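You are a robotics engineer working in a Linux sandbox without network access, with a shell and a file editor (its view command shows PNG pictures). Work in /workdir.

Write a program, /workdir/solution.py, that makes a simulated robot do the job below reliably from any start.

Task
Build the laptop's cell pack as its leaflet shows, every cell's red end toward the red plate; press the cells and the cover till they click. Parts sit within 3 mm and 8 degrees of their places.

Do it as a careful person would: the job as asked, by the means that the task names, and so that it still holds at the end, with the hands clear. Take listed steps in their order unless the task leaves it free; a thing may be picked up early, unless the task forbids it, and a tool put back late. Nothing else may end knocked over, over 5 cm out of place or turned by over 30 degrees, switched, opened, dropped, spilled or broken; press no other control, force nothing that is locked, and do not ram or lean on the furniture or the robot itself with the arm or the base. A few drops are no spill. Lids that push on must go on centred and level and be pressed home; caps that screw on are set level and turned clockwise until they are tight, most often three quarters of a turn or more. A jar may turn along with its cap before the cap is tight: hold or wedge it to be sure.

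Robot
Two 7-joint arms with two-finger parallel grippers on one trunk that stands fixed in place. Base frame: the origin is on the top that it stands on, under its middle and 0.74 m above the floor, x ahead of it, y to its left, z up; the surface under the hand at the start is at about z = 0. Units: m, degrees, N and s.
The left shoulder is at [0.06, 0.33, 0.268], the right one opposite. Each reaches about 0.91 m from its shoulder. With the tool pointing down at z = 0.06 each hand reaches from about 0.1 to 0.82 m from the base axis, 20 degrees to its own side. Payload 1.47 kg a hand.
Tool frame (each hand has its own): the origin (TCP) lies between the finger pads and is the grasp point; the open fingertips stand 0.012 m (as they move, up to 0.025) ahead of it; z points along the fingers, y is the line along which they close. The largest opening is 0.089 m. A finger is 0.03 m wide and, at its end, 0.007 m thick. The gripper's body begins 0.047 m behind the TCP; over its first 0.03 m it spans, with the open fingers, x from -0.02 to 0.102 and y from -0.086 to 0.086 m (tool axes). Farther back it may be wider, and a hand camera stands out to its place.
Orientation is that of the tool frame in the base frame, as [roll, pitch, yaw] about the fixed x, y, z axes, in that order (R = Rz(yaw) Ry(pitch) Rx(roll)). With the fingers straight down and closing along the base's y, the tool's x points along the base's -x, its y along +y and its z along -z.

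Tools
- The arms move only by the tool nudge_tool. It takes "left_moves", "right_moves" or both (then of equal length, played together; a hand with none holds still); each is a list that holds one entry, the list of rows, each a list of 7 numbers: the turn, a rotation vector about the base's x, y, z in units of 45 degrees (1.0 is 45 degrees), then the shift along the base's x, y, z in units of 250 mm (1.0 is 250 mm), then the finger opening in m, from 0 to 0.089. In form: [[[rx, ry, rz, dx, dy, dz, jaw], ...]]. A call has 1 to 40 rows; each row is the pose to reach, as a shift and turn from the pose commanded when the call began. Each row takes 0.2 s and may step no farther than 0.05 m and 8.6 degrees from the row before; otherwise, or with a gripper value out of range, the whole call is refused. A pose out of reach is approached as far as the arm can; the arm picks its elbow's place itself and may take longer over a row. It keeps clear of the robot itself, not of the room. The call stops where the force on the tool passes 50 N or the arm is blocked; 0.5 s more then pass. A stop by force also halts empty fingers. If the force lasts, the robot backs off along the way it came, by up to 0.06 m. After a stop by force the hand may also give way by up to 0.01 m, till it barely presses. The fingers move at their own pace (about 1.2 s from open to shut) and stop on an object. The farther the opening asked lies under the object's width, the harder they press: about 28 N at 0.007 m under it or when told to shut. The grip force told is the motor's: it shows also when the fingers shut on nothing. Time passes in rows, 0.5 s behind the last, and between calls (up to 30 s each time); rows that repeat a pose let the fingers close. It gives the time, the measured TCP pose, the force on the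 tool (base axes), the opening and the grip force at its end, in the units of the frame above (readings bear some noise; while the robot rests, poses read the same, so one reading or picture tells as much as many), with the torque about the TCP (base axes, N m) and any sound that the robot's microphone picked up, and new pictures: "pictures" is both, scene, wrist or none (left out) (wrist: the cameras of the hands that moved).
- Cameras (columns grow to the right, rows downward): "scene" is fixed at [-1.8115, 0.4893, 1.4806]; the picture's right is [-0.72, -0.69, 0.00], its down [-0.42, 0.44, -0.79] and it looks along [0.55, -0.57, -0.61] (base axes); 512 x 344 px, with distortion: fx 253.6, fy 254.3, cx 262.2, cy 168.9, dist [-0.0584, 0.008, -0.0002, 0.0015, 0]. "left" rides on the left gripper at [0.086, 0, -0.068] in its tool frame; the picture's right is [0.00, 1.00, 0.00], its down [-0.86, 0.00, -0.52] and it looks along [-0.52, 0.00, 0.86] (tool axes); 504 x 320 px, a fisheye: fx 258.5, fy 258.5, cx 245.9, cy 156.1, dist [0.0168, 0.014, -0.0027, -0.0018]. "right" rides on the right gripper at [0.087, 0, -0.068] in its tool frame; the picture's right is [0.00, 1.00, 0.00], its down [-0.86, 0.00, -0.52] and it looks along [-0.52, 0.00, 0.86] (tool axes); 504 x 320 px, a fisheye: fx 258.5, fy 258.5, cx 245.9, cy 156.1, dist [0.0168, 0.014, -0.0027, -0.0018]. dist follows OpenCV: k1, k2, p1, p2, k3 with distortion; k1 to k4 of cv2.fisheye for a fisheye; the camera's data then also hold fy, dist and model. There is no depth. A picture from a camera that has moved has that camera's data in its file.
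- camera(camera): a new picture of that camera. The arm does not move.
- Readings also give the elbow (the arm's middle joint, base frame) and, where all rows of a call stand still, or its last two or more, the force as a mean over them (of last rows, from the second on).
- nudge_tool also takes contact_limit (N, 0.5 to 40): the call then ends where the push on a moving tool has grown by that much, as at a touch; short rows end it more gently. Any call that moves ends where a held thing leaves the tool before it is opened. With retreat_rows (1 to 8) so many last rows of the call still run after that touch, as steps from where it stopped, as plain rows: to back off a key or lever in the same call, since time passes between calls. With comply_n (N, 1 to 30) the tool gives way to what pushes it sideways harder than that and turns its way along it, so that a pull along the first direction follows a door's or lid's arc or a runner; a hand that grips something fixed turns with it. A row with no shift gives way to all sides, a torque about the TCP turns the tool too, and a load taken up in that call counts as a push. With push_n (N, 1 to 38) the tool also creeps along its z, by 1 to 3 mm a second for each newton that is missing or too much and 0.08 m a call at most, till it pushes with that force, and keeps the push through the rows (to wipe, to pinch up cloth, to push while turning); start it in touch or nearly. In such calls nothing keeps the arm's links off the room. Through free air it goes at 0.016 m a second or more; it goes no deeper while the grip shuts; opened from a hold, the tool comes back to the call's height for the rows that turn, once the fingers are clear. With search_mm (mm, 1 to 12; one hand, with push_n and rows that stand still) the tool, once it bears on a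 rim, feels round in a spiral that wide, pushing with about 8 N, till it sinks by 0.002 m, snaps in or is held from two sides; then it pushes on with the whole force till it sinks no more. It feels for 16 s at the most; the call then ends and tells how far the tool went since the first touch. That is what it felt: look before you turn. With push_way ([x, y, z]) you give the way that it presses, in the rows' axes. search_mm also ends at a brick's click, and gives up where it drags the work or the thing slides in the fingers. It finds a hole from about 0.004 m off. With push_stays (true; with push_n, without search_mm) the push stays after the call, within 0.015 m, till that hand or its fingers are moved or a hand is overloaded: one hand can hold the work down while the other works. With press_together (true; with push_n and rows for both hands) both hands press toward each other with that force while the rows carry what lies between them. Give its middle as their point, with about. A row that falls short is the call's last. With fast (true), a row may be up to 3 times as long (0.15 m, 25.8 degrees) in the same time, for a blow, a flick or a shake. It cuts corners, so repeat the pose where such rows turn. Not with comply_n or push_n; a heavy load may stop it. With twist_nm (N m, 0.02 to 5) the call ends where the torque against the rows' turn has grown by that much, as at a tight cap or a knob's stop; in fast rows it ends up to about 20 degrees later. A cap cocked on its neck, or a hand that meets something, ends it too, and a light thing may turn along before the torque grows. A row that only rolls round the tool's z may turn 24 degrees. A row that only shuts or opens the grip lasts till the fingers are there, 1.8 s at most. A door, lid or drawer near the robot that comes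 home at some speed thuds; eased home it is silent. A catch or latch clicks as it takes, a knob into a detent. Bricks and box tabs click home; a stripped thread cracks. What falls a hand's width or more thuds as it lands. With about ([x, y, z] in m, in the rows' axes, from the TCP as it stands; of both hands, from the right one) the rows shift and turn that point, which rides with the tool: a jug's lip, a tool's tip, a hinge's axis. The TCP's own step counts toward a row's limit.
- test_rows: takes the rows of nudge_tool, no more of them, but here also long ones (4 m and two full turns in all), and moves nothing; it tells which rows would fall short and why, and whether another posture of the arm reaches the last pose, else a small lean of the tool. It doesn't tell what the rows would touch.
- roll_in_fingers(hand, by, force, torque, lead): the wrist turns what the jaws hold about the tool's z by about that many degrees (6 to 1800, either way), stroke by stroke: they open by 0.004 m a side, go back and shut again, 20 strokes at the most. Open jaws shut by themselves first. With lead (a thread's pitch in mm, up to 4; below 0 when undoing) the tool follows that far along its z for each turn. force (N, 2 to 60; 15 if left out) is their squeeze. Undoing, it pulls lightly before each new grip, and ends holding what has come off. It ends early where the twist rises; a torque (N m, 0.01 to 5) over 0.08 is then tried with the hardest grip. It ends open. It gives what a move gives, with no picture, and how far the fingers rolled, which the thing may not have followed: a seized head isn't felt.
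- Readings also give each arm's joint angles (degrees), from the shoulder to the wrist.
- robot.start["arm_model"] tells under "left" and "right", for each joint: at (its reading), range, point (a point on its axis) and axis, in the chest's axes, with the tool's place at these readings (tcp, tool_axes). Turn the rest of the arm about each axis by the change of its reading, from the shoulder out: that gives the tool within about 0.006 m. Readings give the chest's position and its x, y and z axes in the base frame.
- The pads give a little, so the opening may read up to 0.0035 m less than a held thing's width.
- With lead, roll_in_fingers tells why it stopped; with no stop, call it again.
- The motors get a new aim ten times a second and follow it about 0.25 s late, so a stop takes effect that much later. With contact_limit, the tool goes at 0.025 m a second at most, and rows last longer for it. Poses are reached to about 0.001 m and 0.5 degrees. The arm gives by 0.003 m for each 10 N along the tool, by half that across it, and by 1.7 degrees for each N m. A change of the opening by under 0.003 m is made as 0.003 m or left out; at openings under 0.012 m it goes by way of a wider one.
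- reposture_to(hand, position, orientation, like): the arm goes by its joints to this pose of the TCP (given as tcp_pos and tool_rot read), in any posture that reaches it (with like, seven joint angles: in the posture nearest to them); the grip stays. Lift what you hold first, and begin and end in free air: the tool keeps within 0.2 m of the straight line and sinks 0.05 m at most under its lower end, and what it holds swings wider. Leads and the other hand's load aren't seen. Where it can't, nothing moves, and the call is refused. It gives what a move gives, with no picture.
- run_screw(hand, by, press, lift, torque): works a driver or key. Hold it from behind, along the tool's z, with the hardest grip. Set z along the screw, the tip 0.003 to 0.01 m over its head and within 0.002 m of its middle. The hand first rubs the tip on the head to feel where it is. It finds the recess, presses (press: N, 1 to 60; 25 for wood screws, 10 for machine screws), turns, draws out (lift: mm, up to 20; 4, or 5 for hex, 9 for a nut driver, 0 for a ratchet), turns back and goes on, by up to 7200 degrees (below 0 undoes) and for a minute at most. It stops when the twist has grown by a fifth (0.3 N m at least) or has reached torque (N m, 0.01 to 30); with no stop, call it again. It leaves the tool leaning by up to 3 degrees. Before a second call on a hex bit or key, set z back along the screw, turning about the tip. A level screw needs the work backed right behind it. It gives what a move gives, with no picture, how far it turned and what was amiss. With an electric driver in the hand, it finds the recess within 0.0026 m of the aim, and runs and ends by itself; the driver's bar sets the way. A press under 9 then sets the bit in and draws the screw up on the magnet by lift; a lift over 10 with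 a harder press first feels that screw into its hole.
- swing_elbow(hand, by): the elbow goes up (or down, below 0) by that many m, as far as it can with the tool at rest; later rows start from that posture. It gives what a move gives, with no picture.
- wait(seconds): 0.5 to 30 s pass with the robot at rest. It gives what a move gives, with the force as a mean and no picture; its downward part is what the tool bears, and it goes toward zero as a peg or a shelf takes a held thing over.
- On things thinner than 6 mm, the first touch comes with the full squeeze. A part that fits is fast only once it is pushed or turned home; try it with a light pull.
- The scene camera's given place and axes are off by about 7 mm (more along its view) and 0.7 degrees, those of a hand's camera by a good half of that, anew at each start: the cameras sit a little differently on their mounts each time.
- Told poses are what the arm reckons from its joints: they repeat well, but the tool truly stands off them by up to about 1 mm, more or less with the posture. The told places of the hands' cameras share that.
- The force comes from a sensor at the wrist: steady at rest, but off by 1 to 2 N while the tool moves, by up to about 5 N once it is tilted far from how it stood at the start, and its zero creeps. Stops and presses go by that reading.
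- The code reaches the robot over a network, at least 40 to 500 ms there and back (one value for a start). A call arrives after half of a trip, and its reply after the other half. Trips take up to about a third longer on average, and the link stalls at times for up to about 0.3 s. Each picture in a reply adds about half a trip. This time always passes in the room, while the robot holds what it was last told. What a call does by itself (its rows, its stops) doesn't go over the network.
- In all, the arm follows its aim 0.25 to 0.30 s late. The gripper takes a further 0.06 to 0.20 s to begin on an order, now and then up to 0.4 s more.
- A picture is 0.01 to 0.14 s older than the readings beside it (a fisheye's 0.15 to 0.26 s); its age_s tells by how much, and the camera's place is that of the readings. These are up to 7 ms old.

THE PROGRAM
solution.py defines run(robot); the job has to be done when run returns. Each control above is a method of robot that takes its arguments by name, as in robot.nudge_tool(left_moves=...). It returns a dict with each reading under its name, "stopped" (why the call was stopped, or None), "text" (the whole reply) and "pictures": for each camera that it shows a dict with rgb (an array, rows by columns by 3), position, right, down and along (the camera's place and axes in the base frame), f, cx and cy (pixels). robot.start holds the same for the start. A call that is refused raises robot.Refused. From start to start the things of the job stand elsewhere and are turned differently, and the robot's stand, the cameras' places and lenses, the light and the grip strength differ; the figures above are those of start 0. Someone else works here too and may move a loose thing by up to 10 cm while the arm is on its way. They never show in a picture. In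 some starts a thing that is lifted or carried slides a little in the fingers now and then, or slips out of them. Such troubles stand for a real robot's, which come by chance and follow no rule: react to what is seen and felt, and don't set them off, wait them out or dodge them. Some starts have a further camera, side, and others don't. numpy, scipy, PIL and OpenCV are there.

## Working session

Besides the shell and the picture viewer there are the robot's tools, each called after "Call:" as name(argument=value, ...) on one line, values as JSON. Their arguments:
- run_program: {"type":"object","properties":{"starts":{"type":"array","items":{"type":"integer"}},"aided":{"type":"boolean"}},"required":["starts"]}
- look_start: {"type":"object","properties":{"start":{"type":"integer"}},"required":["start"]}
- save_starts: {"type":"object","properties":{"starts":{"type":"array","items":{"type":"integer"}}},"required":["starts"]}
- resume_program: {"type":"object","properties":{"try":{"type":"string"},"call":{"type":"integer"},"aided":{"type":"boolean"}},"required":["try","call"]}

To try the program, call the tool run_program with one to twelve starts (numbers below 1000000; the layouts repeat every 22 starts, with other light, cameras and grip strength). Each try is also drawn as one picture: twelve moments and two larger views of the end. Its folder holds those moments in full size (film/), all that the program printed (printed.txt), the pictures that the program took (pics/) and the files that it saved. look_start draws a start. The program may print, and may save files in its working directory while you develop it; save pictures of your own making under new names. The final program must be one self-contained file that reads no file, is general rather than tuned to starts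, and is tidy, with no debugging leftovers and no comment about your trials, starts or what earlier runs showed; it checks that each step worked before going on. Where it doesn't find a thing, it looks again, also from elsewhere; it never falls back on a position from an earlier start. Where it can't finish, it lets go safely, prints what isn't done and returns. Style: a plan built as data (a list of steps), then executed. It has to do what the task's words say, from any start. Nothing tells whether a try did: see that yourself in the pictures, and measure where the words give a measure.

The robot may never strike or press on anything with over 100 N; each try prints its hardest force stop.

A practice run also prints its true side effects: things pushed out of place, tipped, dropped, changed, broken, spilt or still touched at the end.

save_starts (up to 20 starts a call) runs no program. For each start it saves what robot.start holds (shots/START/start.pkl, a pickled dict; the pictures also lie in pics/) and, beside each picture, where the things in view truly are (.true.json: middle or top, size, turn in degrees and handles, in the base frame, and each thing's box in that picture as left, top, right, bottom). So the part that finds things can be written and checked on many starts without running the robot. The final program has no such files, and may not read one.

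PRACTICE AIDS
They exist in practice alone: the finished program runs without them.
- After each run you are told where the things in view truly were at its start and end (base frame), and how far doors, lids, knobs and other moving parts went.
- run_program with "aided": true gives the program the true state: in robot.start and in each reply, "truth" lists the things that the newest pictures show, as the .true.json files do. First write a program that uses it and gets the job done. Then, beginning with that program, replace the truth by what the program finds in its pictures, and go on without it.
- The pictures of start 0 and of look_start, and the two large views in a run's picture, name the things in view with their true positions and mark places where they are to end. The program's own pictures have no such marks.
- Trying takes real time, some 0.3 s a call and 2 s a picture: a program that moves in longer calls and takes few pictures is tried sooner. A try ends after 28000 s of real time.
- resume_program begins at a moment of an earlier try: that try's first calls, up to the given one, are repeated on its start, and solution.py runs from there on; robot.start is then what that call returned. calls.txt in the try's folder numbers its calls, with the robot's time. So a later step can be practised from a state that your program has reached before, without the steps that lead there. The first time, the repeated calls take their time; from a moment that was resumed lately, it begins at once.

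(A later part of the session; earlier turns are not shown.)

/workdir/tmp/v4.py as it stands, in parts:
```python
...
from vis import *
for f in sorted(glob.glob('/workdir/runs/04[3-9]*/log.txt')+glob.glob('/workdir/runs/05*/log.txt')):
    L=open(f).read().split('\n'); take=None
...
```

```bash
cd /workdir; sed -n 1,260p src/h_bench.py
```

```text
# ---------------------------------------------------------------- keeping track of the things

# Where the hands look from: side, x, y and yaw. The later ones are for things that the first do not show.
LOOKOUTS = [('left', 0.3, 0.3, 0), ('left', 0.3, 0.3, 180), ('left', 0.3, 0.55, 180), ('left', 0.3, 0.55, 0),
            ('right', 0.3, -0.25, 0), ('right', 0.3, -0.25, 180), ('right', 0.3, 0.02, 180), ('right', 0.3, 0.02, 0)]
FURTHER_LOOKOUTS = [('right', 0.48, 0.0, 180), ('right', 0.48, -0.3, 180), ('left', 0.48, 0.3, 180),
                    ('right', 0.25, -0.5, 180), ('right', 0.3, -0.5, 0), ('left', 0.3, 0.75, 180),
                    ('left', 0.3, 0.75, 0), ('left', 0.48, 0.55, 180), ('left', 0.2, 0.15, 120),
                    ('right', 0.2, -0.15, 240), ('left', 0.2, 0.52, 270), ('right', 0.2, -0.52, 90)]
LOOKOUT_HEIGHT = 0.34
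SHELL_FLOOR = 2.5 * MM
DIRECTED = (SHELL, COVER, CELL)
BARCODE = box(range(-38, 25), (1.5, 3, 4.5), [10])
RED_END = box((25, 27, 29), (-3, 0, 3), [8.5])
CONNECTOR = box((33, 36, 39, 42), [-2.5], (1, 3, 5))
FLAT, SLOPING, FREE = (10, 10, 0, 0, 0, 10), (10, 10, 5, 0, 10, 10), (10, 10, 5, 10, 10, 10)


def levelled(place, height):
    return pose(*place[:2, 3], height, heading(place))


def lifted(place, view, height):
    """The place, so much higher on a picture's line of sight."""
    toward_eye = view.camera[:3, 3] - place[:3, 3]
    return pose(*toward_eye * height / toward_eye[2]) @ place


def turned_like(place, other):
    """The place, or the same turned end for end if that is more like the other."""
    return place if place[:3, 0] @ other[:3, 0] >= 0 else place @ HALF_TURN


def fit_thing(kind, shape, views, guesses, slack, reaches=(8, 4, 2, 2), covers=()):
    """The best fit from several guesses, tried till one is trusted. A cell matches only with its red end right."""
    fits = []
    for guess in guesses:
        fits.append(fit(views, shape, guess, slack, reaches, covers))
        if kind is CELL:
            redness = views[-1].share('red', carried(fits[-1].place, RED_END))
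            fits[-1].match *= 0.4 + 0.6 * ramp(np.nan_to_num(redness, nan=0.3), 0.05, 0.4)
        if fits[-1].match >= kind.trusted:
            break
    return max(fits, key=lambda each: each.match)


def filling(kind):
    """Points throughout a thing."""
    return box(*(np.linspace(-0.45, 0.45, 5) * each for each in kind.size))


def slid(place, shifts=(0, 7, -7)):
    return [place @ pose(shift * MM) for shift in shifts]


class Bench:
    """What lies where."""

    def __init__(self, body):
        self.body, self.parts, self.overview = body, [], []
        self.lost = []   # thin parts that have gone missing, each where it was last
        self.shell_shape = Shape(*SHELL.shape.solids, *mark_solids())

    def every(self, kind):
        return [part for part in self.parts if part.kind.upright is kind]

    def missing(self, kind):
        """How many things of a kind there is no trace of."""
        return kind.count - sum(part.kind.upright is kind for part in self.parts + self.lost)

    def loose(self, kind):
        return [part for part in self.every(kind) if part.base is not self.shell]

    @property
    def shell(self):
        return next(iter(self.every(SHELL)), None)

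    def lies_on_shell(self, place):
        return bool(self.shell) and self.shell.gaps(np.r_[place[:2, 3], 5 * MM]) < 0

    def in_the_way(self):
        """The loose cells and the cover, where they leave no room for a finger beside a part that lies flat."""
        flat = [carried(part.place, filling(part.kind)) for part in self.parts if part.kind in LYING.values()]
        return [part for part in self.loose(CELL) + self.loose(COVER)
                if any(part.gaps(body).min() < 0.015 and body[:, 2].max() < part.place[2, 3] for body in flat)]

    def shape(self, kind):
        return self.shell_shape if kind is SHELL else kind.shape

    def heights(self, points, margin, ignored=None):
        """How high the things reach that are within a margin of these points."""
        heights = np.zeros(points.shape[:-1])
        for part in (part for part in self.parts if part is not ignored):
            local = carried(inverse(part.place), points)[..., :2]
            if abs(local).max(-1).min() < 0.11 + margin:
                for low, high in zip(*part.kind.blocks):
                    over = ((local > low[:2] - margin) & (local < high[:2] + margin)).all(-1)
                    heights = np.maximum(heights, over * (part.place[2, 3] + high[2]))
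        return heights

    def seat(self, part, seat):
        part.base, part.local = self.shell, seat
        if part not in self.parts:
            self.parts.append(part)
        self.lost = [each for each in self.lost if each is not part]
        self.shell_shape = Shape(*self.shell_shape.solids, *(solid.moved(seat) for solid in part.kind.shape.solids))

    # -- reading pictures

    def measure(self, kind, views, guesses, covers=()):
        """Fits a thing that lies on the table. A cell or the cover may also lie higher, on something."""
        found = fit_thing(kind, self.shape(kind), views, [levelled(each, kind.height) for each in guesses], FLAT,
                          covers=covers)
        if kind is CELL:
            return self.measure_cell(views, guesses, covers, found)
        return self.measure_cover(views, guesses, covers, found) if kind is COVER else found

    def measure_cell(self, views, guesses, covers, flat):
        free = max((fit_thing(CELL, CELL.shape, views, starts, SLOPING, covers=covers)
                    for starts in ([flat.place], [lifted(flat.place, views[-1], 5 * MM)], guesses)),
                   key=lambda each: each.match)
        height, slope = free.place[2, 3] - CELL.height, abs(free.place[2, 0])
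        body = carried(free.place, filling(CELL))
        propped = any(part.gaps(body).min() < 6 * MM for part in self.parts if part.kind is not CELL)
        higher = height > 1.8 * MM or slope > 0.05 and height > 0
        return free if higher and free.match >= flat.match + (0 if propped else 0.1) else flat

    def measure_cover(self, views, guesses, covers, flat):
        """The bar code on the cover's label tells which way round it is."""
        guesses = guesses + [raised(flat.place, 7 * MM) @ pose(roll=roll) for roll in (14, -14)]
        free = max((fit(views, COVER.shape, guess, FREE, covers=covers) for guess in guesses),
                   key=lambda each: each.match)
        found = free if free.match > flat.match + 0.02 and free.place[2, 3] > COVER.height + 3 * MM else flat
        found.place = min(found.place, found.place @ HALF_TURN,
                          key=lambda place: views[-1].lightness(carried(place, BARCODE)))
        return found

    def sightings(self, kind, view, covers=()):
        """Fits of all loose things of a kind that a picture shows, with how sure each is."""
        found = []
        for score, guess in spot([view], kind, 0.25 if kind is CELL else 0.45):
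            if any(part.base and part.gaps(guess[:3, 3]) < -2 * MM for part in self.every(kind)):
                continue
            on_shell = kind in (CELL, COVER) and self.lies_on_shell(guess)
            guesses = [lifted(guess, view, height * MM) for height in ((8, 16, 0) if on_shell else (0,))]
            best = max((self.measure(kind, [view], [each @ turn for each in guesses], covers)
                        for turn in ((pose(), HALF_TURN) if kind in (SHELL, CELL) else (pose(),))),
                       key=lambda each: each.match)
            if best.match > (0.6 if on_shell else 0.5):
                found.append((score * best.match, best))
        return found

    def register(self, kind, views):
        """Adds the things of a kind that are missing, as far as these pictures show them."""
        found = [(sure / (1 + distance(each.place, view.camera) ** 2 * 5), each.place)
                 for view in views for sure, each in self.sightings(kind, view)]
        for _, place in sorted(found, key=lambda each: -each[0]):
            taken = any(other.gaps(place[:3, 3]) < 5 * MM for other in self.every(kind))
            if not taken and self.missing(kind):
                self.parts.append(Part(kind, place))

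    def track(self, part, views, covers=()):
        """Updates a thing's place from close pictures; tells whether they show it."""
        if part.kind.thin:
            return self.track_thin(part, views, covers)
        found = self.measure(part.kind, views, slid(part.place), covers)
        if found.match < part.kind.trusted:
            others = [other for other in self.every(part.kind) if other is not part]
            fits = [each for _, each in self.sightings(part.kind, views[-1], covers)
                    if distance(each.place, part.place) < 0.15
                    and all(other.gaps(each.place[:3, 3]) > 0 for other in others)]
            found = max([found] + fits, key=lambda each: each.match)
        if found.match < 0.5:
            return False
        part.place = found.place if part.kind in DIRECTED else turned_like(found.place, part.place)
        return True

    def track_thin(self, part, views, covers):
        found = fit(views, part.kind.shape, part.place, (3, 2, 0.2, 0, 0, 3), (4, 2, 2), covers)
        if found.match < 0.45:
            return False
        part.place = found.place
        return True

    def grounded(self, part, down, up):
        """A thin part's place, moved onto what lies under it if that is no farther down or up than given."""
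        length, width, height = np.array(part.kind.size) / 2
        underside = carried(part.place, box(np.linspace(-length, length, 25), np.linspace(-width, width, 5), [-height]))
        gaps = underside[:, 2] - self.heights(underside, -0.3 * MM)
        gap = gaps[gaps > -up].min(initial=1.0)
        return raised(part.place, -gap if gap < down else 0)

    def fit_stray(self, kind, views, guess):
        """Fits a thin part that stands or lies level, or leans on something if that fits better."""
        covers = [(part.kind.opaque, part.place) for part in self.parts if part.gaps(guess[:3, 3]) < 0.06]

        def fitted(shape, start, slack, turn):
            """The fit's merit, which allows for what is hidden, and the fit. It counts less if it is inside a thing."""
            found = fit(views, shape, start, slack, (6, 4, 2, 2), covers)
            whole, place = agreement(views, shape, found.place), found.place @ inverse(turn)
            body = carried(place, filling(kind))
            inside = (body[:, 2] < self.heights(body, -MM) - MM) | (self.body.room.gaps(body, 0.0) < -0.008)
            possible = ramp(inside.mean(), 0.45, 0.15)
            return possible * np.sqrt(found.match * whole), Fit(place, possible * whole)

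        free = [fitted(FACES[kind], guess, (5, 5, 5, 20, 8, 8), pose())]
        rough = free[0][1].place
        body, level = carried(rough, filling(kind)), levelled(rough, rough[2, 3])
        propped = self.heights(body, 5 * MM).max() > body[:, 2].min() + MM
        top = carried(rough, [0, 0, np.copysign(kind.height, rough[2, 2])])
        free += [fitted(FACES[kind], pose(*top, heading(rough), roll=roll) @ pose(z=-kind.height),
                        (5, 5, 2, 2, 2, 8), pose()) for roll in (0, 12, -12) if propped]
        starts = [(shape, self.grounded(Part(each, level), 9 * MM, 9 * MM), turn)
                  for each, shape, turn in ((kind, FACES[kind], pose()), (LYING[kind], LYING[kind].shape, ON_SIDE))]
        if self.lies_on_shell(level):
            starts.append((FACES[kind], levelled(level, SHELL_FLOOR + kind.height), pose()))
        fits = [fitted(shape, start, (5, 5, 0.5, 0, 0, 8), turn) for shape, start, turn in starts]
        fits += [(merit - (0.04 if propped else 0.15), found) for merit, found in free]
        return max(fits, key=lambda each: each[0])[1]

    def stray_fits(self, kind, views, middle, reach):
        """Fits of a thin part that may lie in any way near a point, with how sure each is; the best first."""
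        if not views:
            return []
        alike = {'black': (SHELL, COVER, CELL, *THIN), 'white': THIN}.get(kind.paint, (CELL, kind))
        known = [(Shape(part.kind.hull, margin=2 * MM), part.place)
                 for part in self.parts if part.kind.upright in alike]
        known += [(Shape(COVER.shape.solids[1]), part.place) for part in self.every(COVER) if kind.paint == 'white']
        known += [(Shape(STAND.hull, margin=0.015), place) for place in self.body.room.stands]
        cues = [partial(colour_cue, kind, known)] + ([strip_cue] if kind.paint == 'black' else [])
        guesses = [guess for cue in cues
                   for guess in strewn(views, kind, cue, middle, reach,
                                       lambda points: self.heights(points, 0.02) + 4 * MM, self.body.random)[:6]]
        fits = [(score, self.fit_stray(kind, views, guess)) for score, guess in guesses if score > 0.03]
        return sorted(((np.sqrt(score) * each.match ** 2, each) for score, each in fits), key=lambda each: -each[0])

    def stray_part(self, kind, views, place):
        """The part for the fit of a thin one. The board's connector tells which way round it is."""
        def contrast(way):
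            connector, other_end = (carried(way, CONNECTOR * [end, 1, 1]) for end in (1, -1))
            return max((view.lightness(connector) / view.lightness(other_end) for view in views
                        if unit(view.camera[:3, 3] - way[:3, 3]) @ way[:3, 1] < -0.2
                        and view.shows(np.vstack([connector, other_end])).all()), default=0)

        ways = [place @ pose(yaw=yaw, roll=roll) for yaw in (0, 180) for roll in (0, 180)]
        marked = [way for way in ways if kind is BOARD and contrast(way) > 1.45]
        place = max(marked, key=contrast) if marked else max(ways, key=lambda way: way[2, 2] - way[2, 1])
        if abs(place[2, 1]) > abs(place[2, 2]):
            part = Part(LYING[kind], place @ ON_SIDE)
        elif kind is BOARD and (not marked or place[2, 2] < 0):
            part = Part(INVERTED_BOARD, place @ DOWN if place[2, 2] < 0 else place)
        else:
            part = Part(kind if place[2, 2] > 0.99 else LEANING[kind], place)
        part.place = self.grounded(part, 3 * MM, 1.2 * MM)
        return part

    # -- going to look

    def look_from(self, arm, tool):
        visit = arm.visit(tool, 0.0, arm.gap if arm.held else FULL_GAP, arm.load)
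```

```bash
cd /workdir; cat src/e_shapes.py; cat tools/vis.py; cat dev/hook.py
```

```text
def disc(x, radius):
    """A ring of corners about the x axis; in mm."""
    angles = np.arange(24) * np.pi / 12
    return np.stack([np.full(24, x), radius * np.cos(angles), radius * np.sin(angles)], 1) * MM


def slab(half_length, half_width, zs, corner):
    """The corners of a flat box with cut-off upright edges; in mm."""
    return np.vstack([box((-half_length, half_length), (corner - half_width, half_width - corner), zs),
                      box((corner - half_length, half_length - corner), (-half_width, half_width), zs)])


def hand_shape(gap):
    """What the fingers and the gripper's body hide, in the tool's frame."""
    tip, half = fingertip(gap) / MM, gap / MM / 2
    solids = [Solid(box((-36, 36), (-50, 50), (-60, -49)))]
    for way in (1, -1):
        solids += [Solid(box((-15, 15), (way * half, way * (half + 7)), (tip - 14, tip))),
                   Solid(box((-15, 15), (way * half, way * (half + 12)), (tip - 45, tip - 13))),
                   Solid(np.vstack([box((-15, 15), (way * (half + 1), way * (half + 15)), (tip - 46, tip - 38)),
                                    box((-15, 15), (way * (half + 1), way * (half + 48)), (tip - 76, tip - 68))]))]
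    return Shape(*solids)


# ---------------------------------------------------------------- the things on the table

@dataclass(eq=False)
class Kind:
    """A kind of thing, its length along x. The pattern lists (colour, is it there, xs, ys) as seen from above at
    the level; size and pattern are in mm. A fit that matches as well as trusted is not questioned. A thing that
    has fallen over counts as a kind of its own, whose proper kind is the upright one."""
    name: str
    size: tuple
    shape: Shape
    height: float = 0.0
    pattern: tuple = ()
    level: float = 0.0
    yaws: range = range(0)
    trusted: float = 0.62
    count: int = 1
    proper: 'Kind' = None

    @property
    def upright(self):
        return self.proper or self

    @property
    def thin(self):
        return min(self.size) < 3

    @property
    def paint(self):
        return self.shape.solids[0].paint

    @cached_property
    def opaque(self):
        return Shape(*(solid for solid in self.shape.solids if solid.paint != 'case'), margin=0.5 * MM)

    @cached_property
    def blocks(self):
        """The lower and the upper corners of boxes that cover it."""
        corners = [solid.corners for solid in self.opaque.solids]
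        return np.array([each.min(0) for each in corners]), np.array([each.max(0) for each in corners])

    @cached_property
    def hull(self):
        return Solid(np.vstack([solid.corners for solid in self.shape.solids]))

    def balls(self, place):
        radius = np.hypot(*sorted(self.size)[:2]) / 2 * MM if self is not COVER else 0.016
        reach = np.maximum(np.array(self.size[:2]) / 2 * MM - 0.7 * radius, 0)
        spots = [np.linspace(-each, each, 1 + int(np.ceil(each / radius))) for each in reach]
        return tuple((*middle, radius) for middle in carried(place, np.array(list(product(*spots, [0.0])))))


@dataclass(eq=False)
class Part:
    """A thing on the table, or in a rack or the shell: its pose is then kept in that base's frame."""
    kind: Kind
    local: np.ndarray
    base: 'Part' = None
    failures: list = field(default_factory=list)

    @property
    def place(self):
        return self.base.place @ self.local if self.base else self.local

    @place.setter
    def place(self, place):
        self.local = inverse(self.base.place) @ place if self.base else place

    def gaps(self, points):
        return self.kind.hull.gaps(carried(inverse(self.place), points))


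def rim(colour, length, width, beyond):
    """Pattern rows that ask for another colour beyond each side of a rectangle."""
    along, across = np.linspace(-0.4, 0.4, 4) * length, (-width / 4, width / 4)
    return tuple(row for way in (1, -1) for row in ((colour, False, along, (way * (width / 2 + beyond),)),
                                                    (colour, False, (way * (length / 2 + beyond),), across)))


def shell_solids():
    solids = [Solid(slab(108.3, 28.95, (0, 4.7), 1), 'case', 4 * MM),
              Solid(box((-106.7, 106.7), (-26.8, 26.8), (4.6, 11.5)), 'case', 4 * MM)]
    solids += [Solid(box((-101.5, 101.5), (y - 1.2, y + 1.2), (2, 11))) for y in (20.2, -2, -24.2)]
    solids += [Solid(box((-106, 106), (y - 0.6, y + 0.6), (2, 11.4))) for y in (-26, 26)]
    solids += [Solid(box((x - 0.7, x + 0.7), (-26.7, 26.7), (2, 11.4))) for x in (-106, 106)]
    return solids


def mark_solids():
    """The red squares with a white plus on the shell's floor."""
    solids = []
    for x, y in product((-51, 18, 87), (-11.9, 10.3)):
        middle = np.array([x, y, 2.2]) * MM
        solids += [Solid(middle + box((-5.4, 5.4), (-5.7, 5.7), (-0.03, -0.02)), 'red'),
                   Solid(middle + box((-4, 4), (-0.96, 0.96), (-0.01, 0)), 'white', 1.5 * MM),
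                   Solid(middle + box((-0.96, 0.96), (-4, 4), (-0.01, 0)), 'white', 1.5 * MM)]
    return solids


def strip_solids():
    """The bright strip on each face of a plate: two discs and a bar."""
    for y, paint in ((-1.37, 'front strip'), (1.36, 'rear strip')):
        ends = np.vstack([carried(pose(yaw=90), disc(y + thick, 4.4)) for thick in (0, 0.01)])
        yield from (Solid(ends + [x * MM, 0, 0], paint, 1.5 * MM) for x in (-11.1, 11.1))
        yield Solid(box((-11, 11), (y, y + 0.01), (-1.7, 1.7)), paint)


SHELL = Kind('shell', (218, 58, 12), Shape(*shell_solids()), level=8, yaws=range(0, 180, 4),
             pattern=(('dark', True, range(-100, 101, 25), (-24, 24)), ('table', False, (-102, 102), (-20, 0, 20)),
                      ('white', False, (-48, -16, 0, 16, 48), (-13, 13)), *rim('dark', 218, 58, 9)))
COVER = Kind('cover', (218, 58, 20), Shape(Solid(box((-109, 109), (-29, 29), (-10, 9.9))),
                                           Solid(box((-52, 52), (-19, 19), (10, 10.05)), 'white', 1.5 * MM)),
             10 * MM, level=18, yaws=range(0, 180, 4), trusted=0.9,
             pattern=(('dark', True, (-100, -80, -62), (-22, 0, 22)), ('dark', True, (62, 80, 100), (-22, 0, 22)),
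                      ('white', True, (-48, -25, 0, 25, 48), (-14, 14)), *rim('white', 218, 58, 8)))
CELL = Kind('cell', (65, 18.4, 18.4),
            Shape(Solid(np.vstack([disc(-32.5, 8.8), disc(-32.1, 9.2), disc(21.9, 9.2)]), 'green'),
                  Solid(np.vstack([disc(21.9, 9.2), disc(32.1, 9.2), disc(32.5, 8.8)]), 'red')),
            9.2 * MM, level=10, yaws=range(0, 360, 10), trusted=0.8, count=6,
            pattern=(('green', True, (-26, -16, -6), (-4, 4)), ('green', True, (4, 14), (-4, 4)),
                     ('red', True, (27,), (-3, 3)), ('green', False, (-20, 0, 15), (-16, 16)),
                     ('green', False, (-44, 30), (0,)), ('white', False, (-20, 0, 20), (-16, 16))))
PLATES = {paint: Kind(f'{paint} plate', (47, 2.8, 17.6),
                      Shape(Solid(box((-23.45, 23.45), (-1.35, 1.35), (-8.8, 8.8)), paint, 1.5 * MM)), 8.8 * MM,
                      count=2 if paint == 'white' else 1)
          for paint in ('red', 'black', 'white')}
BOARD = Kind('guard board', (96, 2, 18), Shape(Solid(box((-48, 48), (-0.9, 0.9), (-9, 9)), 'green', 2 * MM)), 9 * MM)
THIN = (*PLATES.values(), BOARD)
# The black plate does not stand out against the shell, but its strip does.
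FACES = {kind: Shape(*kind.shape.solids, *(strip_solids() if kind.paint == 'black' else ())) for kind in THIN}
LYING = {kind: replace(kind, size=(kind.size[0], kind.size[2], kind.size[1]), height=kind.size[1] * MM / 2, proper=kind,
                       shape=Shape(*(solid.moved(inverse(ON_SIDE)) for solid in FACES[kind].solids))) for kind in THIN}
LEANING = {kind: replace(kind, proper=kind) for kind in THIN}
INVERTED_BOARD = replace(BOARD, proper=BOARD)
SLOTS = (-60, -20, 20, 60)
SLOT_SIDES = np.array([(-4, -1.8), (1.8, 4)])
PLATE_RACK = Kind('plate rack', (150, 60, 4),
                  Shape(Solid(slab(75, 30, (0, 4.7), 3.5), 'pink', 4 * MM),
                        *(Solid(box(x + side, (-14, 14), (4.7, 11))) for x in SLOTS for side in SLOT_SIDES)),
                  level=4, yaws=range(0, 180, 5),
                  pattern=(('pink', True, (-70, -40, 0, 40, 70), (-25, 25)), ('table', False, (-70, 0, 70), (-25, 25)),
                           *rim('pink', 150, 60, 6)))
BOARD_RACK = Kind('board rack', (120, 44, 4),
                  Shape(Solid(slab(60, 22.2, (0, 4.7), 3.5), 'pink', 4 * MM),
                        *(Solid(box((x - 7, x + 7), side, (4.7, 11))) for x in (-34, 34) for side in SLOT_SIDES)),
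                  level=4, yaws=range(0, 180, 5),
                  pattern=(('pink', True, (-55, -28, 0, 28, 55), (-17, 17)), ('table', False, (-55, 0, 55), (-17, 17)),
                           *rim('pink', 120, 44, 6)))
CELL_REST = Kind('cell rest', (140, 80, 4),
                 Shape(Solid(slab(70, 40, (0, 4), 3.5), 'pink', 4 * MM),
                       *(Solid(box((x - 10, x + 10), (-22, 22), (4, 7))) for x in (-50, 0, 50))),
                 level=4, yaws=range(0, 180, 5), count=2,
                 pattern=(('pink', True, (-65, -25, 25, 65), (-35, 35)), ('table', False, (-65, 0, 65), (-35, 35)),
                          *rim('pink', 140, 80, 6)))
STAND = Kind('stand', (420, 193, 265),
             Shape(Solid(np.vstack([box((-212, 212), (0, 195), (-50, 0)), box((-212, 212), (135, 140), (265,))]))),
             yaws=range(-130, -49, 2),
             pattern=(('white', True, range(-200, 201, 40), (8,)), ('table', True, range(-200, 201, 40), (-6,)),
                      ('table', True, (-225, 225), (0,)), ('white', True, (-198, 198), (10,))))


import sys; sys.path.insert(0,'/workdir/dev')
from lib import *
import pickle,glob,time
np.set_printoptions(precision=2,suppress=True,linewidth=170)
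def tool_of(p,r):
    m=np.eye(4); m[:3,:3]=Rotation.from_euler('xyz',r,degrees=True).as_matrix(); m[:3,3]=p; return m
def he_mount(x):
    m=CAMERA_MOUNT@small_move([0,0,0,*x[3:6]]); m[:3,3]+=np.array(x[:3])*MM; return m
def ps(m): return '(%.1f %.1f %.1f|%.1f)' % (*m[:3, 3] * 1e3, heading(m))
def shots(r): return pickle.load(open(glob.glob(f'/workdir/runs/*{r}/shots.pkl')[-1] if '_' in r else r,'rb'))
def vw(s,mount=None):
    pic={**s['pic'],'rgb':cv2.imdecode(s['pic']['rgb'],1)}
    v=View(pic,s['tool'],s['mount'] if mount is None else mount,[(hand_shape(s['gap']),s['tool'])]); v.s=s; return v
def tpose(t): return pose(*t['centre'],yaw=t['yaw'])
def img(view,k=1,g=.7):
    return cv2.resize((255*np.clip(view.rgb[...,::-1]/255,0,1)**g).astype(np.uint8),None,fx=k,fy=k,interpolation=cv2.INTER_CUBIC if k>=1 else cv2.INTER_AREA)
def draw(view,items,k=2,crop=None,g=.7,rot=True):
    im=img(view,k,g); allp=[]
    for shape,place,covers in items:
        e=find_edges(view,shape,place,2,covers); px=view.pixels(carried(place,e.points)); m=e.misses(place); allp.append(px)
        for p,c,d in zip(px,e.clear,m):
            cv2.circle(im,tuple(int(round(v*16)) for v in (p+.5)*k-.5),14,(0,255,255) if c and abs(d)<1 else (255,0,255),-1,cv2.LINE_AA,4)
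    if crop:
        p=np.vstack(allp); c=(p.min(0)+p.max(0))/2*k if len(p) else np.zeros(2)
        im=cv2.getRectSubPix(im,crop,(float(round(c[0])),float(round(c[1]))))
    return im[::-1,::-1].copy() if rot else im
def grid(ims,cols,f='/workdir/tmp/m.png'):
    h=max(i.shape[0] for i in ims); w=max(i.shape[1] for i in ims); M=np.zeros((-(-len(ims)//cols)*h,cols*w,3),np.uint8)
    for k,i in enumerate(ims): M[k//cols*h:k//cols*h+i.shape[0],k%cols*w:k%cols*w+i.shape[1]]=i
    cv2.imwrite(f,M)
def label(im,t):
    im=np.ascontiguousarray(im); cv2.putText(im,t,(3,14),0,.45,(0,0,0),3); cv2.putText(im,t,(3,14),0,.45,(255,255,255),1); return im


# ================================================================ development hook
import pickle, time, traceback, builtins
np.set_printoptions(precision=2, suppress=True, linewidth=200)
_log = open('log.txt', 'w'); SHOTS = []; TAG = ['']; T0 = time.process_time(); TRUTH = {}
def note(*a): builtins.print(*a, file=_log, flush=True)
def ps(m): return '(%.1f %.1f %.1f|%.1f)' % (*m[:3, 3] * 1e3, heading(m))
def things(r):
    t = r.get('truth')
    return (t['things'] if isinstance(t, dict) else t) or []
class Spy:
    def __init__(s, robot): s.r = robot; s.start = robot.start; s.Refused = robot.Refused; s.n = 0; s.last = robot.start
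    def __getattr__(s, name):
        def call(**k):
            s.n += 1
            try: r = getattr(s.r, name)(**k)
            except s.Refused as e:
                note(f'#{s.n} {name} REFUSED', e, np.round(k['like']) if 'like' in k else ''); raise
            if name == 'test_rows':
                note(f'#{s.n} test', r['text'][:300]); return r
            s.last = r
            h = k.get('hand') or ('left' if 'left_moves' in k else 'right')
            x = ''
            if name == 'reposture_to': x = 'J%s off %.0f' % (np.round(r[h + '_joint angles']).astype(int), abs(np.array(k['like']) - r[h + '_joint angles']).max())
            elif name == 'nudge_tool':
                w = np.array(k[h + '_moves'][0]); x = 'd%s r%.1f n%d%s%s' % (w[-1, 3:6] * 250, np.linalg.norm(w[-1, :3]) * 45, len(w), ' lim%g' % k['contact_limit'] if 'contact_limit' in k else '', ' PIC%d' % len(SHOTS) if 'pictures' in k else '')
            note(f"  #{s.n} t{r['time_s']:.0f} {name[:3]} {h[0]} {x} -> {np.array(r[h + '_tcp_pos']) * 1e3} g{r[h + '_finger_gap'] * 1e3:.1f} F{np.array(r[h + '_force'])}", r.get('heard') or '', 'STOP ' + r['stopped'][:150] if r['stopped'] else '')
            if r['stopped'] and 'as much as was asked' not in r['stopped']: note('!! STOP', s.n, r['stopped'][:200])
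            return r
        return call
_view = Arm.view
def view_(self, picture):
    v = _view(self, picture); v.n = len(SHOTS); v.truth = things(self.body.reply)
    SHOTS.append(dict(pic={**picture, 'rgb': cv2.imencode('.png', picture['rgb'])[1]}, tool=self.tool, mount=self.mount.copy(), gap=self.gap, hand=self.side, tag=TAG[0], truth=v.truth,
                      held=self.held and self.held.kind.name, hold=self.hold, call=self.body.robot.n, joints=[a.joints for a in self.body.arms]))
    return v
Arm.view = view_
def guarded(main):
    def run(robot):
        try: main(Spy(robot))
        except Exception:
            note(traceback.format_exc()); print('CRASH', traceback.format_exc()[-600:])
        finally:
            note('cpu %.0f' % (time.process_time() - T0)); pickle.dump(SHOTS, open('shots.pkl', 'wb'))
    return run
NAMES = {'cell rest': 'cell rest', 'shell': 'shell', 'cover': 'cover', 'cell': 'lithium', 'plate rack': 'plate rack', 'board rack': 'board rack', 'guard board': 'guard', 'red plate': 'red con', 'black plate': 'black con', 'white plate': 'white con'}
def versus(kind, place, view):
    ts = [t for t in getattr(view, 'truth', []) if NAMES.get(kind.name, '?') in t['name'] and 'centre' in t]
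    if not ts: return ''
    t = min(ts, key=lambda t: np.linalg.norm(place[:3, 3] - t['centre']))
    d = place[:3, :3].T @ (place[:3, 3] - t['centre']) * 1e3
    a = (heading(place) - t['yaw'] - (90 if 'plate' in kind.name and 'rack' not in kind.name else 0) + 180) % 360 - 180
    return 'ERR[%.1f %.1f %.1f|%.1f] tilt%s' % (*d[:2], 0 if kind.paint == 'pink' or kind is SHELL else d[2], a, t['tilt'])
def spy(cls, name, after=None, before=None):
    f = getattr(cls, name)
    def g(self, *a, **k):
        if before: before(self, *a, **k)
        try: r = f(self, *a, **k)
        except Trouble as e:
            if not hasattr(e, 'seen'): note('!! TROUBLE in', name, ':', e); e.seen = 1
            raise
        if after: after(r, self, *a, **k)
        return r
    setattr(cls, name, g)
LAST = []
_fit = fit
def fit(views, shape, guess, slack, reaches=(8, 4, 2, 2), covers=()):
    r = _fit(views, shape, guess, slack, reaches, covers); LAST.append(r); return r
def fits():
    s = ' '.join('%.2f' % r.match for r in LAST[-6:]); LAST.clear(); return s
def tag(t): TAG[0] = t
spy(Bench, 'track', lambda r, s, p, v, *a: note('   track', p.kind.name, r, ps(p.place), 'p%.1f' % -np.degrees(p.place[2, 0]), versus(p.kind, p.place, v[-1]), fits()))
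spy(Bench, 'register', lambda r, s, k, v: note('   register', k.name, [ps(p.place) for p in s.every(k)], fits() and ''))
spy(Bench, 'calibrate_on', lambda r, s, a, p: note('   calibrated', a.side, p.kind.name, r, (inverse(CAMERA_MOUNT) @ a.mount)[:3, 3] * 1e3, np.degrees(difference(CAMERA_MOUNT, a.mount)[1]), ps(p.place), fits()), lambda s, a, p: tag('cal'))
spy(Room, 'find_stands', lambda r, s, v: note('   room', s.walls, [ps(p) for p in s.stands]))
spy(Job, 'advance', None, lambda s, st: (note('== STEP', st.name, 'cpu %.0f' % (time.process_time() - T0)), tag(st.name)))
spy(Job, 'take', None, lambda s, g, v, *l: note(' take', g.part.kind.name, ps(g.part.place), v.arm.side, 'grasp', ps(g.tool), 'lean %.0f %.0f' % tuple(np.degrees(g.tool[2, :2])), 'open %.0f' % (g.opening * 1e3), 'cost %.1f %.1f' % (g.cost, v.cost), ['%.1f' % x.cost for x in l]))
def rel(a, b): d = inverse(a) @ b; return '[%.1f %.1f %.1f|p%.1f y%.1f]' % (*d[:3, 3] * 1e3, -np.degrees(d[2, 0]), heading(d))
OLD = [0]
spy(Job, 'measure_hold', lambda r, s, a, v: note('   hold', a.held.kind.name, 'CHANGED' * (not np.allclose(OLD[0], a.tool @ a.hold)), rel(OLD[0], a.tool @ a.hold), fits()), lambda s, a, v: OLD.__setitem__(0, a.tool @ a.hold))
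LASTV = lambda: type('V', (), dict(truth=SHOTS[-1]['truth']))
spy(Job, 'line_up', lambda r, s, a, *_: note('   book', a.held.kind.name, versus(a.held.kind, a.tool @ a.hold, LASTV())))
spy(Job, 'reach_over', lambda r, s, *a: note('   over', r[0].side, ps(r[1]), 'lean %.0f' % np.degrees(np.arccos(min(1, -r[1][2, 2])))))
spy(Arm, 'wiggle', lambda r, s: note('   wiggled', ps(s.tool)))
for n in ('insert', 'draw_out', 'press_home', 'lay_down', 'withdraw'): spy(Job, n, None, lambda s, *a, n=n: note(' ' + n))
for n in ('find_plates', 'find_board'): spy(Bench, n, lambda r, s, rack: note('   racked', [(p.kind.name, ps(p.local)) for p in s.parts if p.base is rack]))
for n in ('recover', 'search'): spy(Bench, n, None, lambda s, *a, n=n: note(' ' + n))
for n in ('travel', 'park', 'move', 'feel'): spy(Arm, n)
spy(Job, 'fetch', lambda r, s, st: s.body.leeway and note('!! leeway', s.body.leeway))
spy(Bench, 'roomy_place', lambda r, s: note('   roomy', ps(s.shell.place), ps(r)))
def near_truth(kind, place):
    ts = [t for s in SHOTS[-3:] for t in s['truth'] if NAMES.get(kind.name, '?') in t['name'] and 'centre' in t]
    if not ts: return ''
    t = min(ts, key=lambda t: np.linalg.norm(place[:3, 3] - t['centre']))
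    return 'ERR%s tilt%s' % ((place[:3, 3] - t['centre']) * 1e3, t['tilt'])
def tilt(m): return np.degrees(np.arccos(np.clip(m[2, 2], -1, 1)))
def tl(p): return 't%.0f' % tilt(p)
spy(Bench, 'stray_fits', lambda r, s, k, v, m, reach: note('   strays', [x.n for x in v], ' | '.join('%.2f m%.2f %s %s' % (a, f.match, ps(f.place), tl(f.place)) for a, f in r[:1] + [e for e in r if distance(e[1].place, r[0][1].place) > .02][:2]), fits() and ''))
def aspect(k): return 'lying' if k in LYING.values() else 'inverted' if k is INVERTED_BOARD else 'leaning' if k.proper else 'standing'
spy(Bench, 'stray_part', lambda r, s, k, v, p: note('!! stray', k.name, aspect(r.kind), ps(r.place), tl(r.place), 'raw z%.1f' % (p[2, 3] * 1e3), near_truth(k, r.place)))
for n in ('upend', 'shove'): spy(Job, n, None, lambda s, *a, n=n: note(' ' + n))
_sf = Bench.stray_fits
def sf(self, kind, views, middle, reach):
    SHOTS[-1].setdefault('stray', []).append(dict(kind=kind.name, views=[v.n for v in views], middle=middle, reach=reach, stands=self.body.room.stands, parts=[(p.kind.name, p.place) for p in self.parts if not p.kind.proper]))
    return _sf(self, kind, views, middle, reach)
Bench.stray_fits = sf
def traced(name):
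    f = getattr(Job, name)
    def g(self, *a):
        try: return f(self, *a)
        except Trouble: raise
        except Exception: note('!! CRASH', traceback.format_exc()); raise
    setattr(Job, name, g)
traced('prepare'); traced('carry_out')
```

```bash
cd /workdir; grep -n "guard board" runs/053_start70/log.txt | head -40; grep -n "track guard board" runs/05[123]*/log.txt | awk '{print $1,$7,$8,$9,$10,$11,$12,$13,$14,$15}' | sed 's/runs\///; s/\/log.txt//' | awk '{print}' | grep -v "^053_start70" | head -80
```

```text
57:   racked [('guard board', '(-0.0 -0.6 14.0|-180.0)')]
209:== STEP guard board cpu 39
210: take guard board (402.4 124.0 14.0|-116.8) right grasp (0.0 0.0 28.0|180.0) lean -0 0 open 20 cost 0.0 0.5 ['2.5']
220:   track guard board True (400.9 122.5 14.0|-116.7) p-0.0 ERR[1.4 0.6 -0.0|0.3] tilt0 0.95
223:   track guard board True (399.9 120.5 14.0|-116.7) p-0.0 ERR[3.6 0.6 -0.0|0.3] tilt0 0.93
226:   track guard board True (399.5 119.6 14.0|-116.7) p-0.0 ERR[4.7 0.7 -0.0|0.3] tilt0 0.94
239:   book guard board ERR[5.2 -0.3 -0.5|0.1] tilt0
248:   book guard board ERR[5.1 0.0 -0.4|0.1] tilt1
257:   book guard board ERR[5.2 0.5 -0.0|0.1] tilt1
266:   book guard board ERR[5.7 -0.1 -0.1|0.1] tilt0
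275:   book guard board ERR[5.0 0.5 0.2|0.1] tilt1
284:   book guard board ERR[4.9 -0.1 -0.4|0.1] tilt1
293:   book guard board ERR[5.2 0.7 0.5|0.2] tilt1
302:   book guard board ERR[5.1 0.1 -0.3|0.4] tilt1
311:   book guard board ERR[5.4 -0.2 -0.2|0.4] tilt1
318:!! TROUBLE in insert : the guard board does not go in
321:== STEP guard board cpu 42
339:== STEP guard board cpu 44
353:!! stray guard board standing (401.6 124.2 13.7|-116.9) t0 raw z14.9 ERR[ 0.62  0.21 -0.3 ] tilt0
354: take guard board (401.6 124.2 13.7|-116.9) left grasp (0.0 0.0 28.0|-0.0) lean -0 0 open 20 cost 0.0 0.7 ['2.3']
361:   track guard board True (401.9 124.2 13.7|-117.2) p-0.0 ERR[-0.6 0.7 -0.3|-0.2] tilt0 1.00
363:   track guard board True (401.9 124.2 13.7|-117.2) p-0.0 ERR[-0.6 0.7 -0.3|-0.2] tilt0 1.00
376:   book guard board ERR[-0.9 0.9 -1.1|0.3] tilt1
051_start47:228: -135.3 14.0|-90.0) p-0.0 ERR[0.3 0.7 0.0|0.0] tilt0 0.97 
051_start47:231: -135.5 14.0|-90.0) p-0.0 ERR[0.5 0.6 -0.0|-0.0] tilt0 0.97 
051_start49:590: -295.2 14.0|-94.4) p-0.0 ERR[-0.8 0.1 -0.0|0.6] tilt0 0.91 
051_start49:593: -296.0 14.0|-94.4) p-0.0 ERR[0.0 -0.0 -0.0|0.6] tilt0 0.96 
051_start54:276: -373.1 13.9|-86.5) p-0.0 ERR[2.1 0.5 -0.1|-0.5] tilt0 0.97 
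051_start54:279: -371.7 13.9|-86.5) p-0.0 ERR[0.7 0.3 -0.1|-0.5] tilt0 0.95 
051_start55:224: -297.3 14.0|-100.8) p-0.0 ERR[0.2 0.8 -0.0|0.2] tilt0 0.99 
051_start55:227: -297.3 14.0|-100.9) p-0.0 ERR[0.1 0.7 -0.0|0.1] tilt0 0.97 
051_start56:219: -295.7 13.9|-71.4) p-0.0 ERR[-0.2 0.2 -0.1|0.6] tilt0 0.97 
051_start56:222: -295.6 13.9|-71.4) p-0.0 ERR[-0.4 0.1 -0.1|0.6] tilt0 0.99 
051_start57:250: 89.8 14.0|-117.4) p-0.0 ERR[1.0 0.5 -0.0|0.6] tilt0 0.92 
051_start57:253: 89.9 13.9|-117.3) p-0.0 ERR[0.9 0.6 -0.1|0.7] tilt0 0.94 
052_start58:236: -268.9 14.0|-76.0) p-0.0 ERR[-0.1 -0.1 -0.0|-0.0] tilt0 0.93 
052_start58:239: -269.2 14.0|-76.1) p-0.0 ERR[0.2 -0.1 -0.0|-0.1] tilt0 0.93 
052_start59:227: -204.6 14.0|-83.9) p-0.0 ERR[0.7 0.6 0.0|0.1] tilt0 0.90 
052_start59:230: -204.3 14.0|-83.9) p-0.0 ERR[0.4 0.6 0.0|0.1] tilt0 0.90 
052_start60:229: -213.5 14.0|-85.3) p-0.0 ERR[-0.4 0.4 0.0|0.7] tilt0 0.92 
052_start60:232: -213.6 14.0|-85.4) p-0.0 ERR[-0.4 0.1 0.0|0.6] tilt0 0.92 
052_start61:224: -309.6 14.0|-96.7) p-0.0 ERR[1.5 0.9 0.0|-0.7] tilt0 0.87 
052_start61:227: -309.4 14.0|-96.7) p-0.0 ERR[1.3 0.9 -0.0|-0.7] tilt0 0.94 
052_start62:214: 103.0 14.0|-99.0) p-0.0 ERR[-0.1 0.7 -0.0|-0.0] tilt0 0.88 
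052_start62:217: 103.2 14.0|-98.9) p-0.0 ERR[-0.4 1.1 0.0|0.1] tilt0 0.88 
052_start63:378: -344.5 14.0|-70.7) p-0.0 ERR[0.2 1.9 -0.0|0.3] tilt0 0.92 
052_start63:381: -344.0 14.0|-70.5) p-0.0 ERR[-0.2 2.5 -0.0|0.5] tilt0 0.79 
052_start64:355: -285.1 14.0|-90.4) p-0.0 ERR[0.1 0.1 0.0|-0.4] tilt0 0.98 
052_start64:358: -285.0 14.0|-90.4) p-0.0 ERR[0.0 0.1 0.0|-0.4] tilt0 0.98 
052_start65:223: -260.9 14.0|-93.4) p-0.0 ERR[-0.2 0.8 0.0|0.6] tilt0 0.93 
052_start65:226: -260.9 14.0|-93.5) p-0.0 ERR[-0.2 0.8 0.0|0.5] tilt0 0.96 
052_start66:303: -214.5 14.0|-57.9) p-0.0 ERR[-0.6 0.0 -0.0|0.1] tilt0 0.92 
052_start66:306: -214.6 14.0|-57.9) p-0.0 ERR[-0.5 -0.0 -0.0|0.1] tilt0 0.92 
052_start67:251: -247.2 14.0|-77.4) p-0.0 ERR[2.3 0.3 0.0|0.6] tilt0 0.94 
052_start67:254: -246.6 14.0|-77.5) p-0.0 ERR[1.7 0.1 0.0|0.5] tilt0 0.95 
053_start41:236: -343.5 14.0|-71.3) p-0.0 ERR[-1.1 1.5 -0.0|-0.3] tilt0 0.91 
053_start41:239: -344.4 14.0|-71.3) p-0.0 ERR[-0.2 1.2 -0.0|-0.3] tilt0 0.92 
053_start63:266: -344.1 14.0|-71.5) p-0.0 ERR[-0.5 1.4 -0.0|-0.5] tilt0 0.94 
053_start63:269: -344.0 14.0|-71.6) p-0.0 ERR[-0.6 1.5 -0.0|-0.6] tilt0 0.96 
053_start66:255: -214.9 14.0|-57.9) p-0.0 ERR[-0.3 -0.2 -0.0|0.1] tilt0 0.96 
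053_start66:258: -214.8 14.0|-58.0) p-0.0 ERR[-0.3 -0.1 -0.0|-0.0] tilt0 0.94 
053_start68:271: 102.1 14.0|-97.8) p-0.0 ERR[-0.2 0.5 -0.0|0.2] tilt0 0.88 
053_start68:274: 101.9 14.0|-97.9) p-0.0 ERR[0.1 0.5 -0.0|0.1] tilt0 0.88 
053_start69:225: -135.8 13.9|-90.0) p-0.0 ERR[0.8 0.7 -0.1|0.0] tilt0 0.99 
053_start69:228: -135.9 13.9|-90.0) p-0.0 ERR[0.9 0.6 -0.1|-0.0] tilt0 0.99 
```

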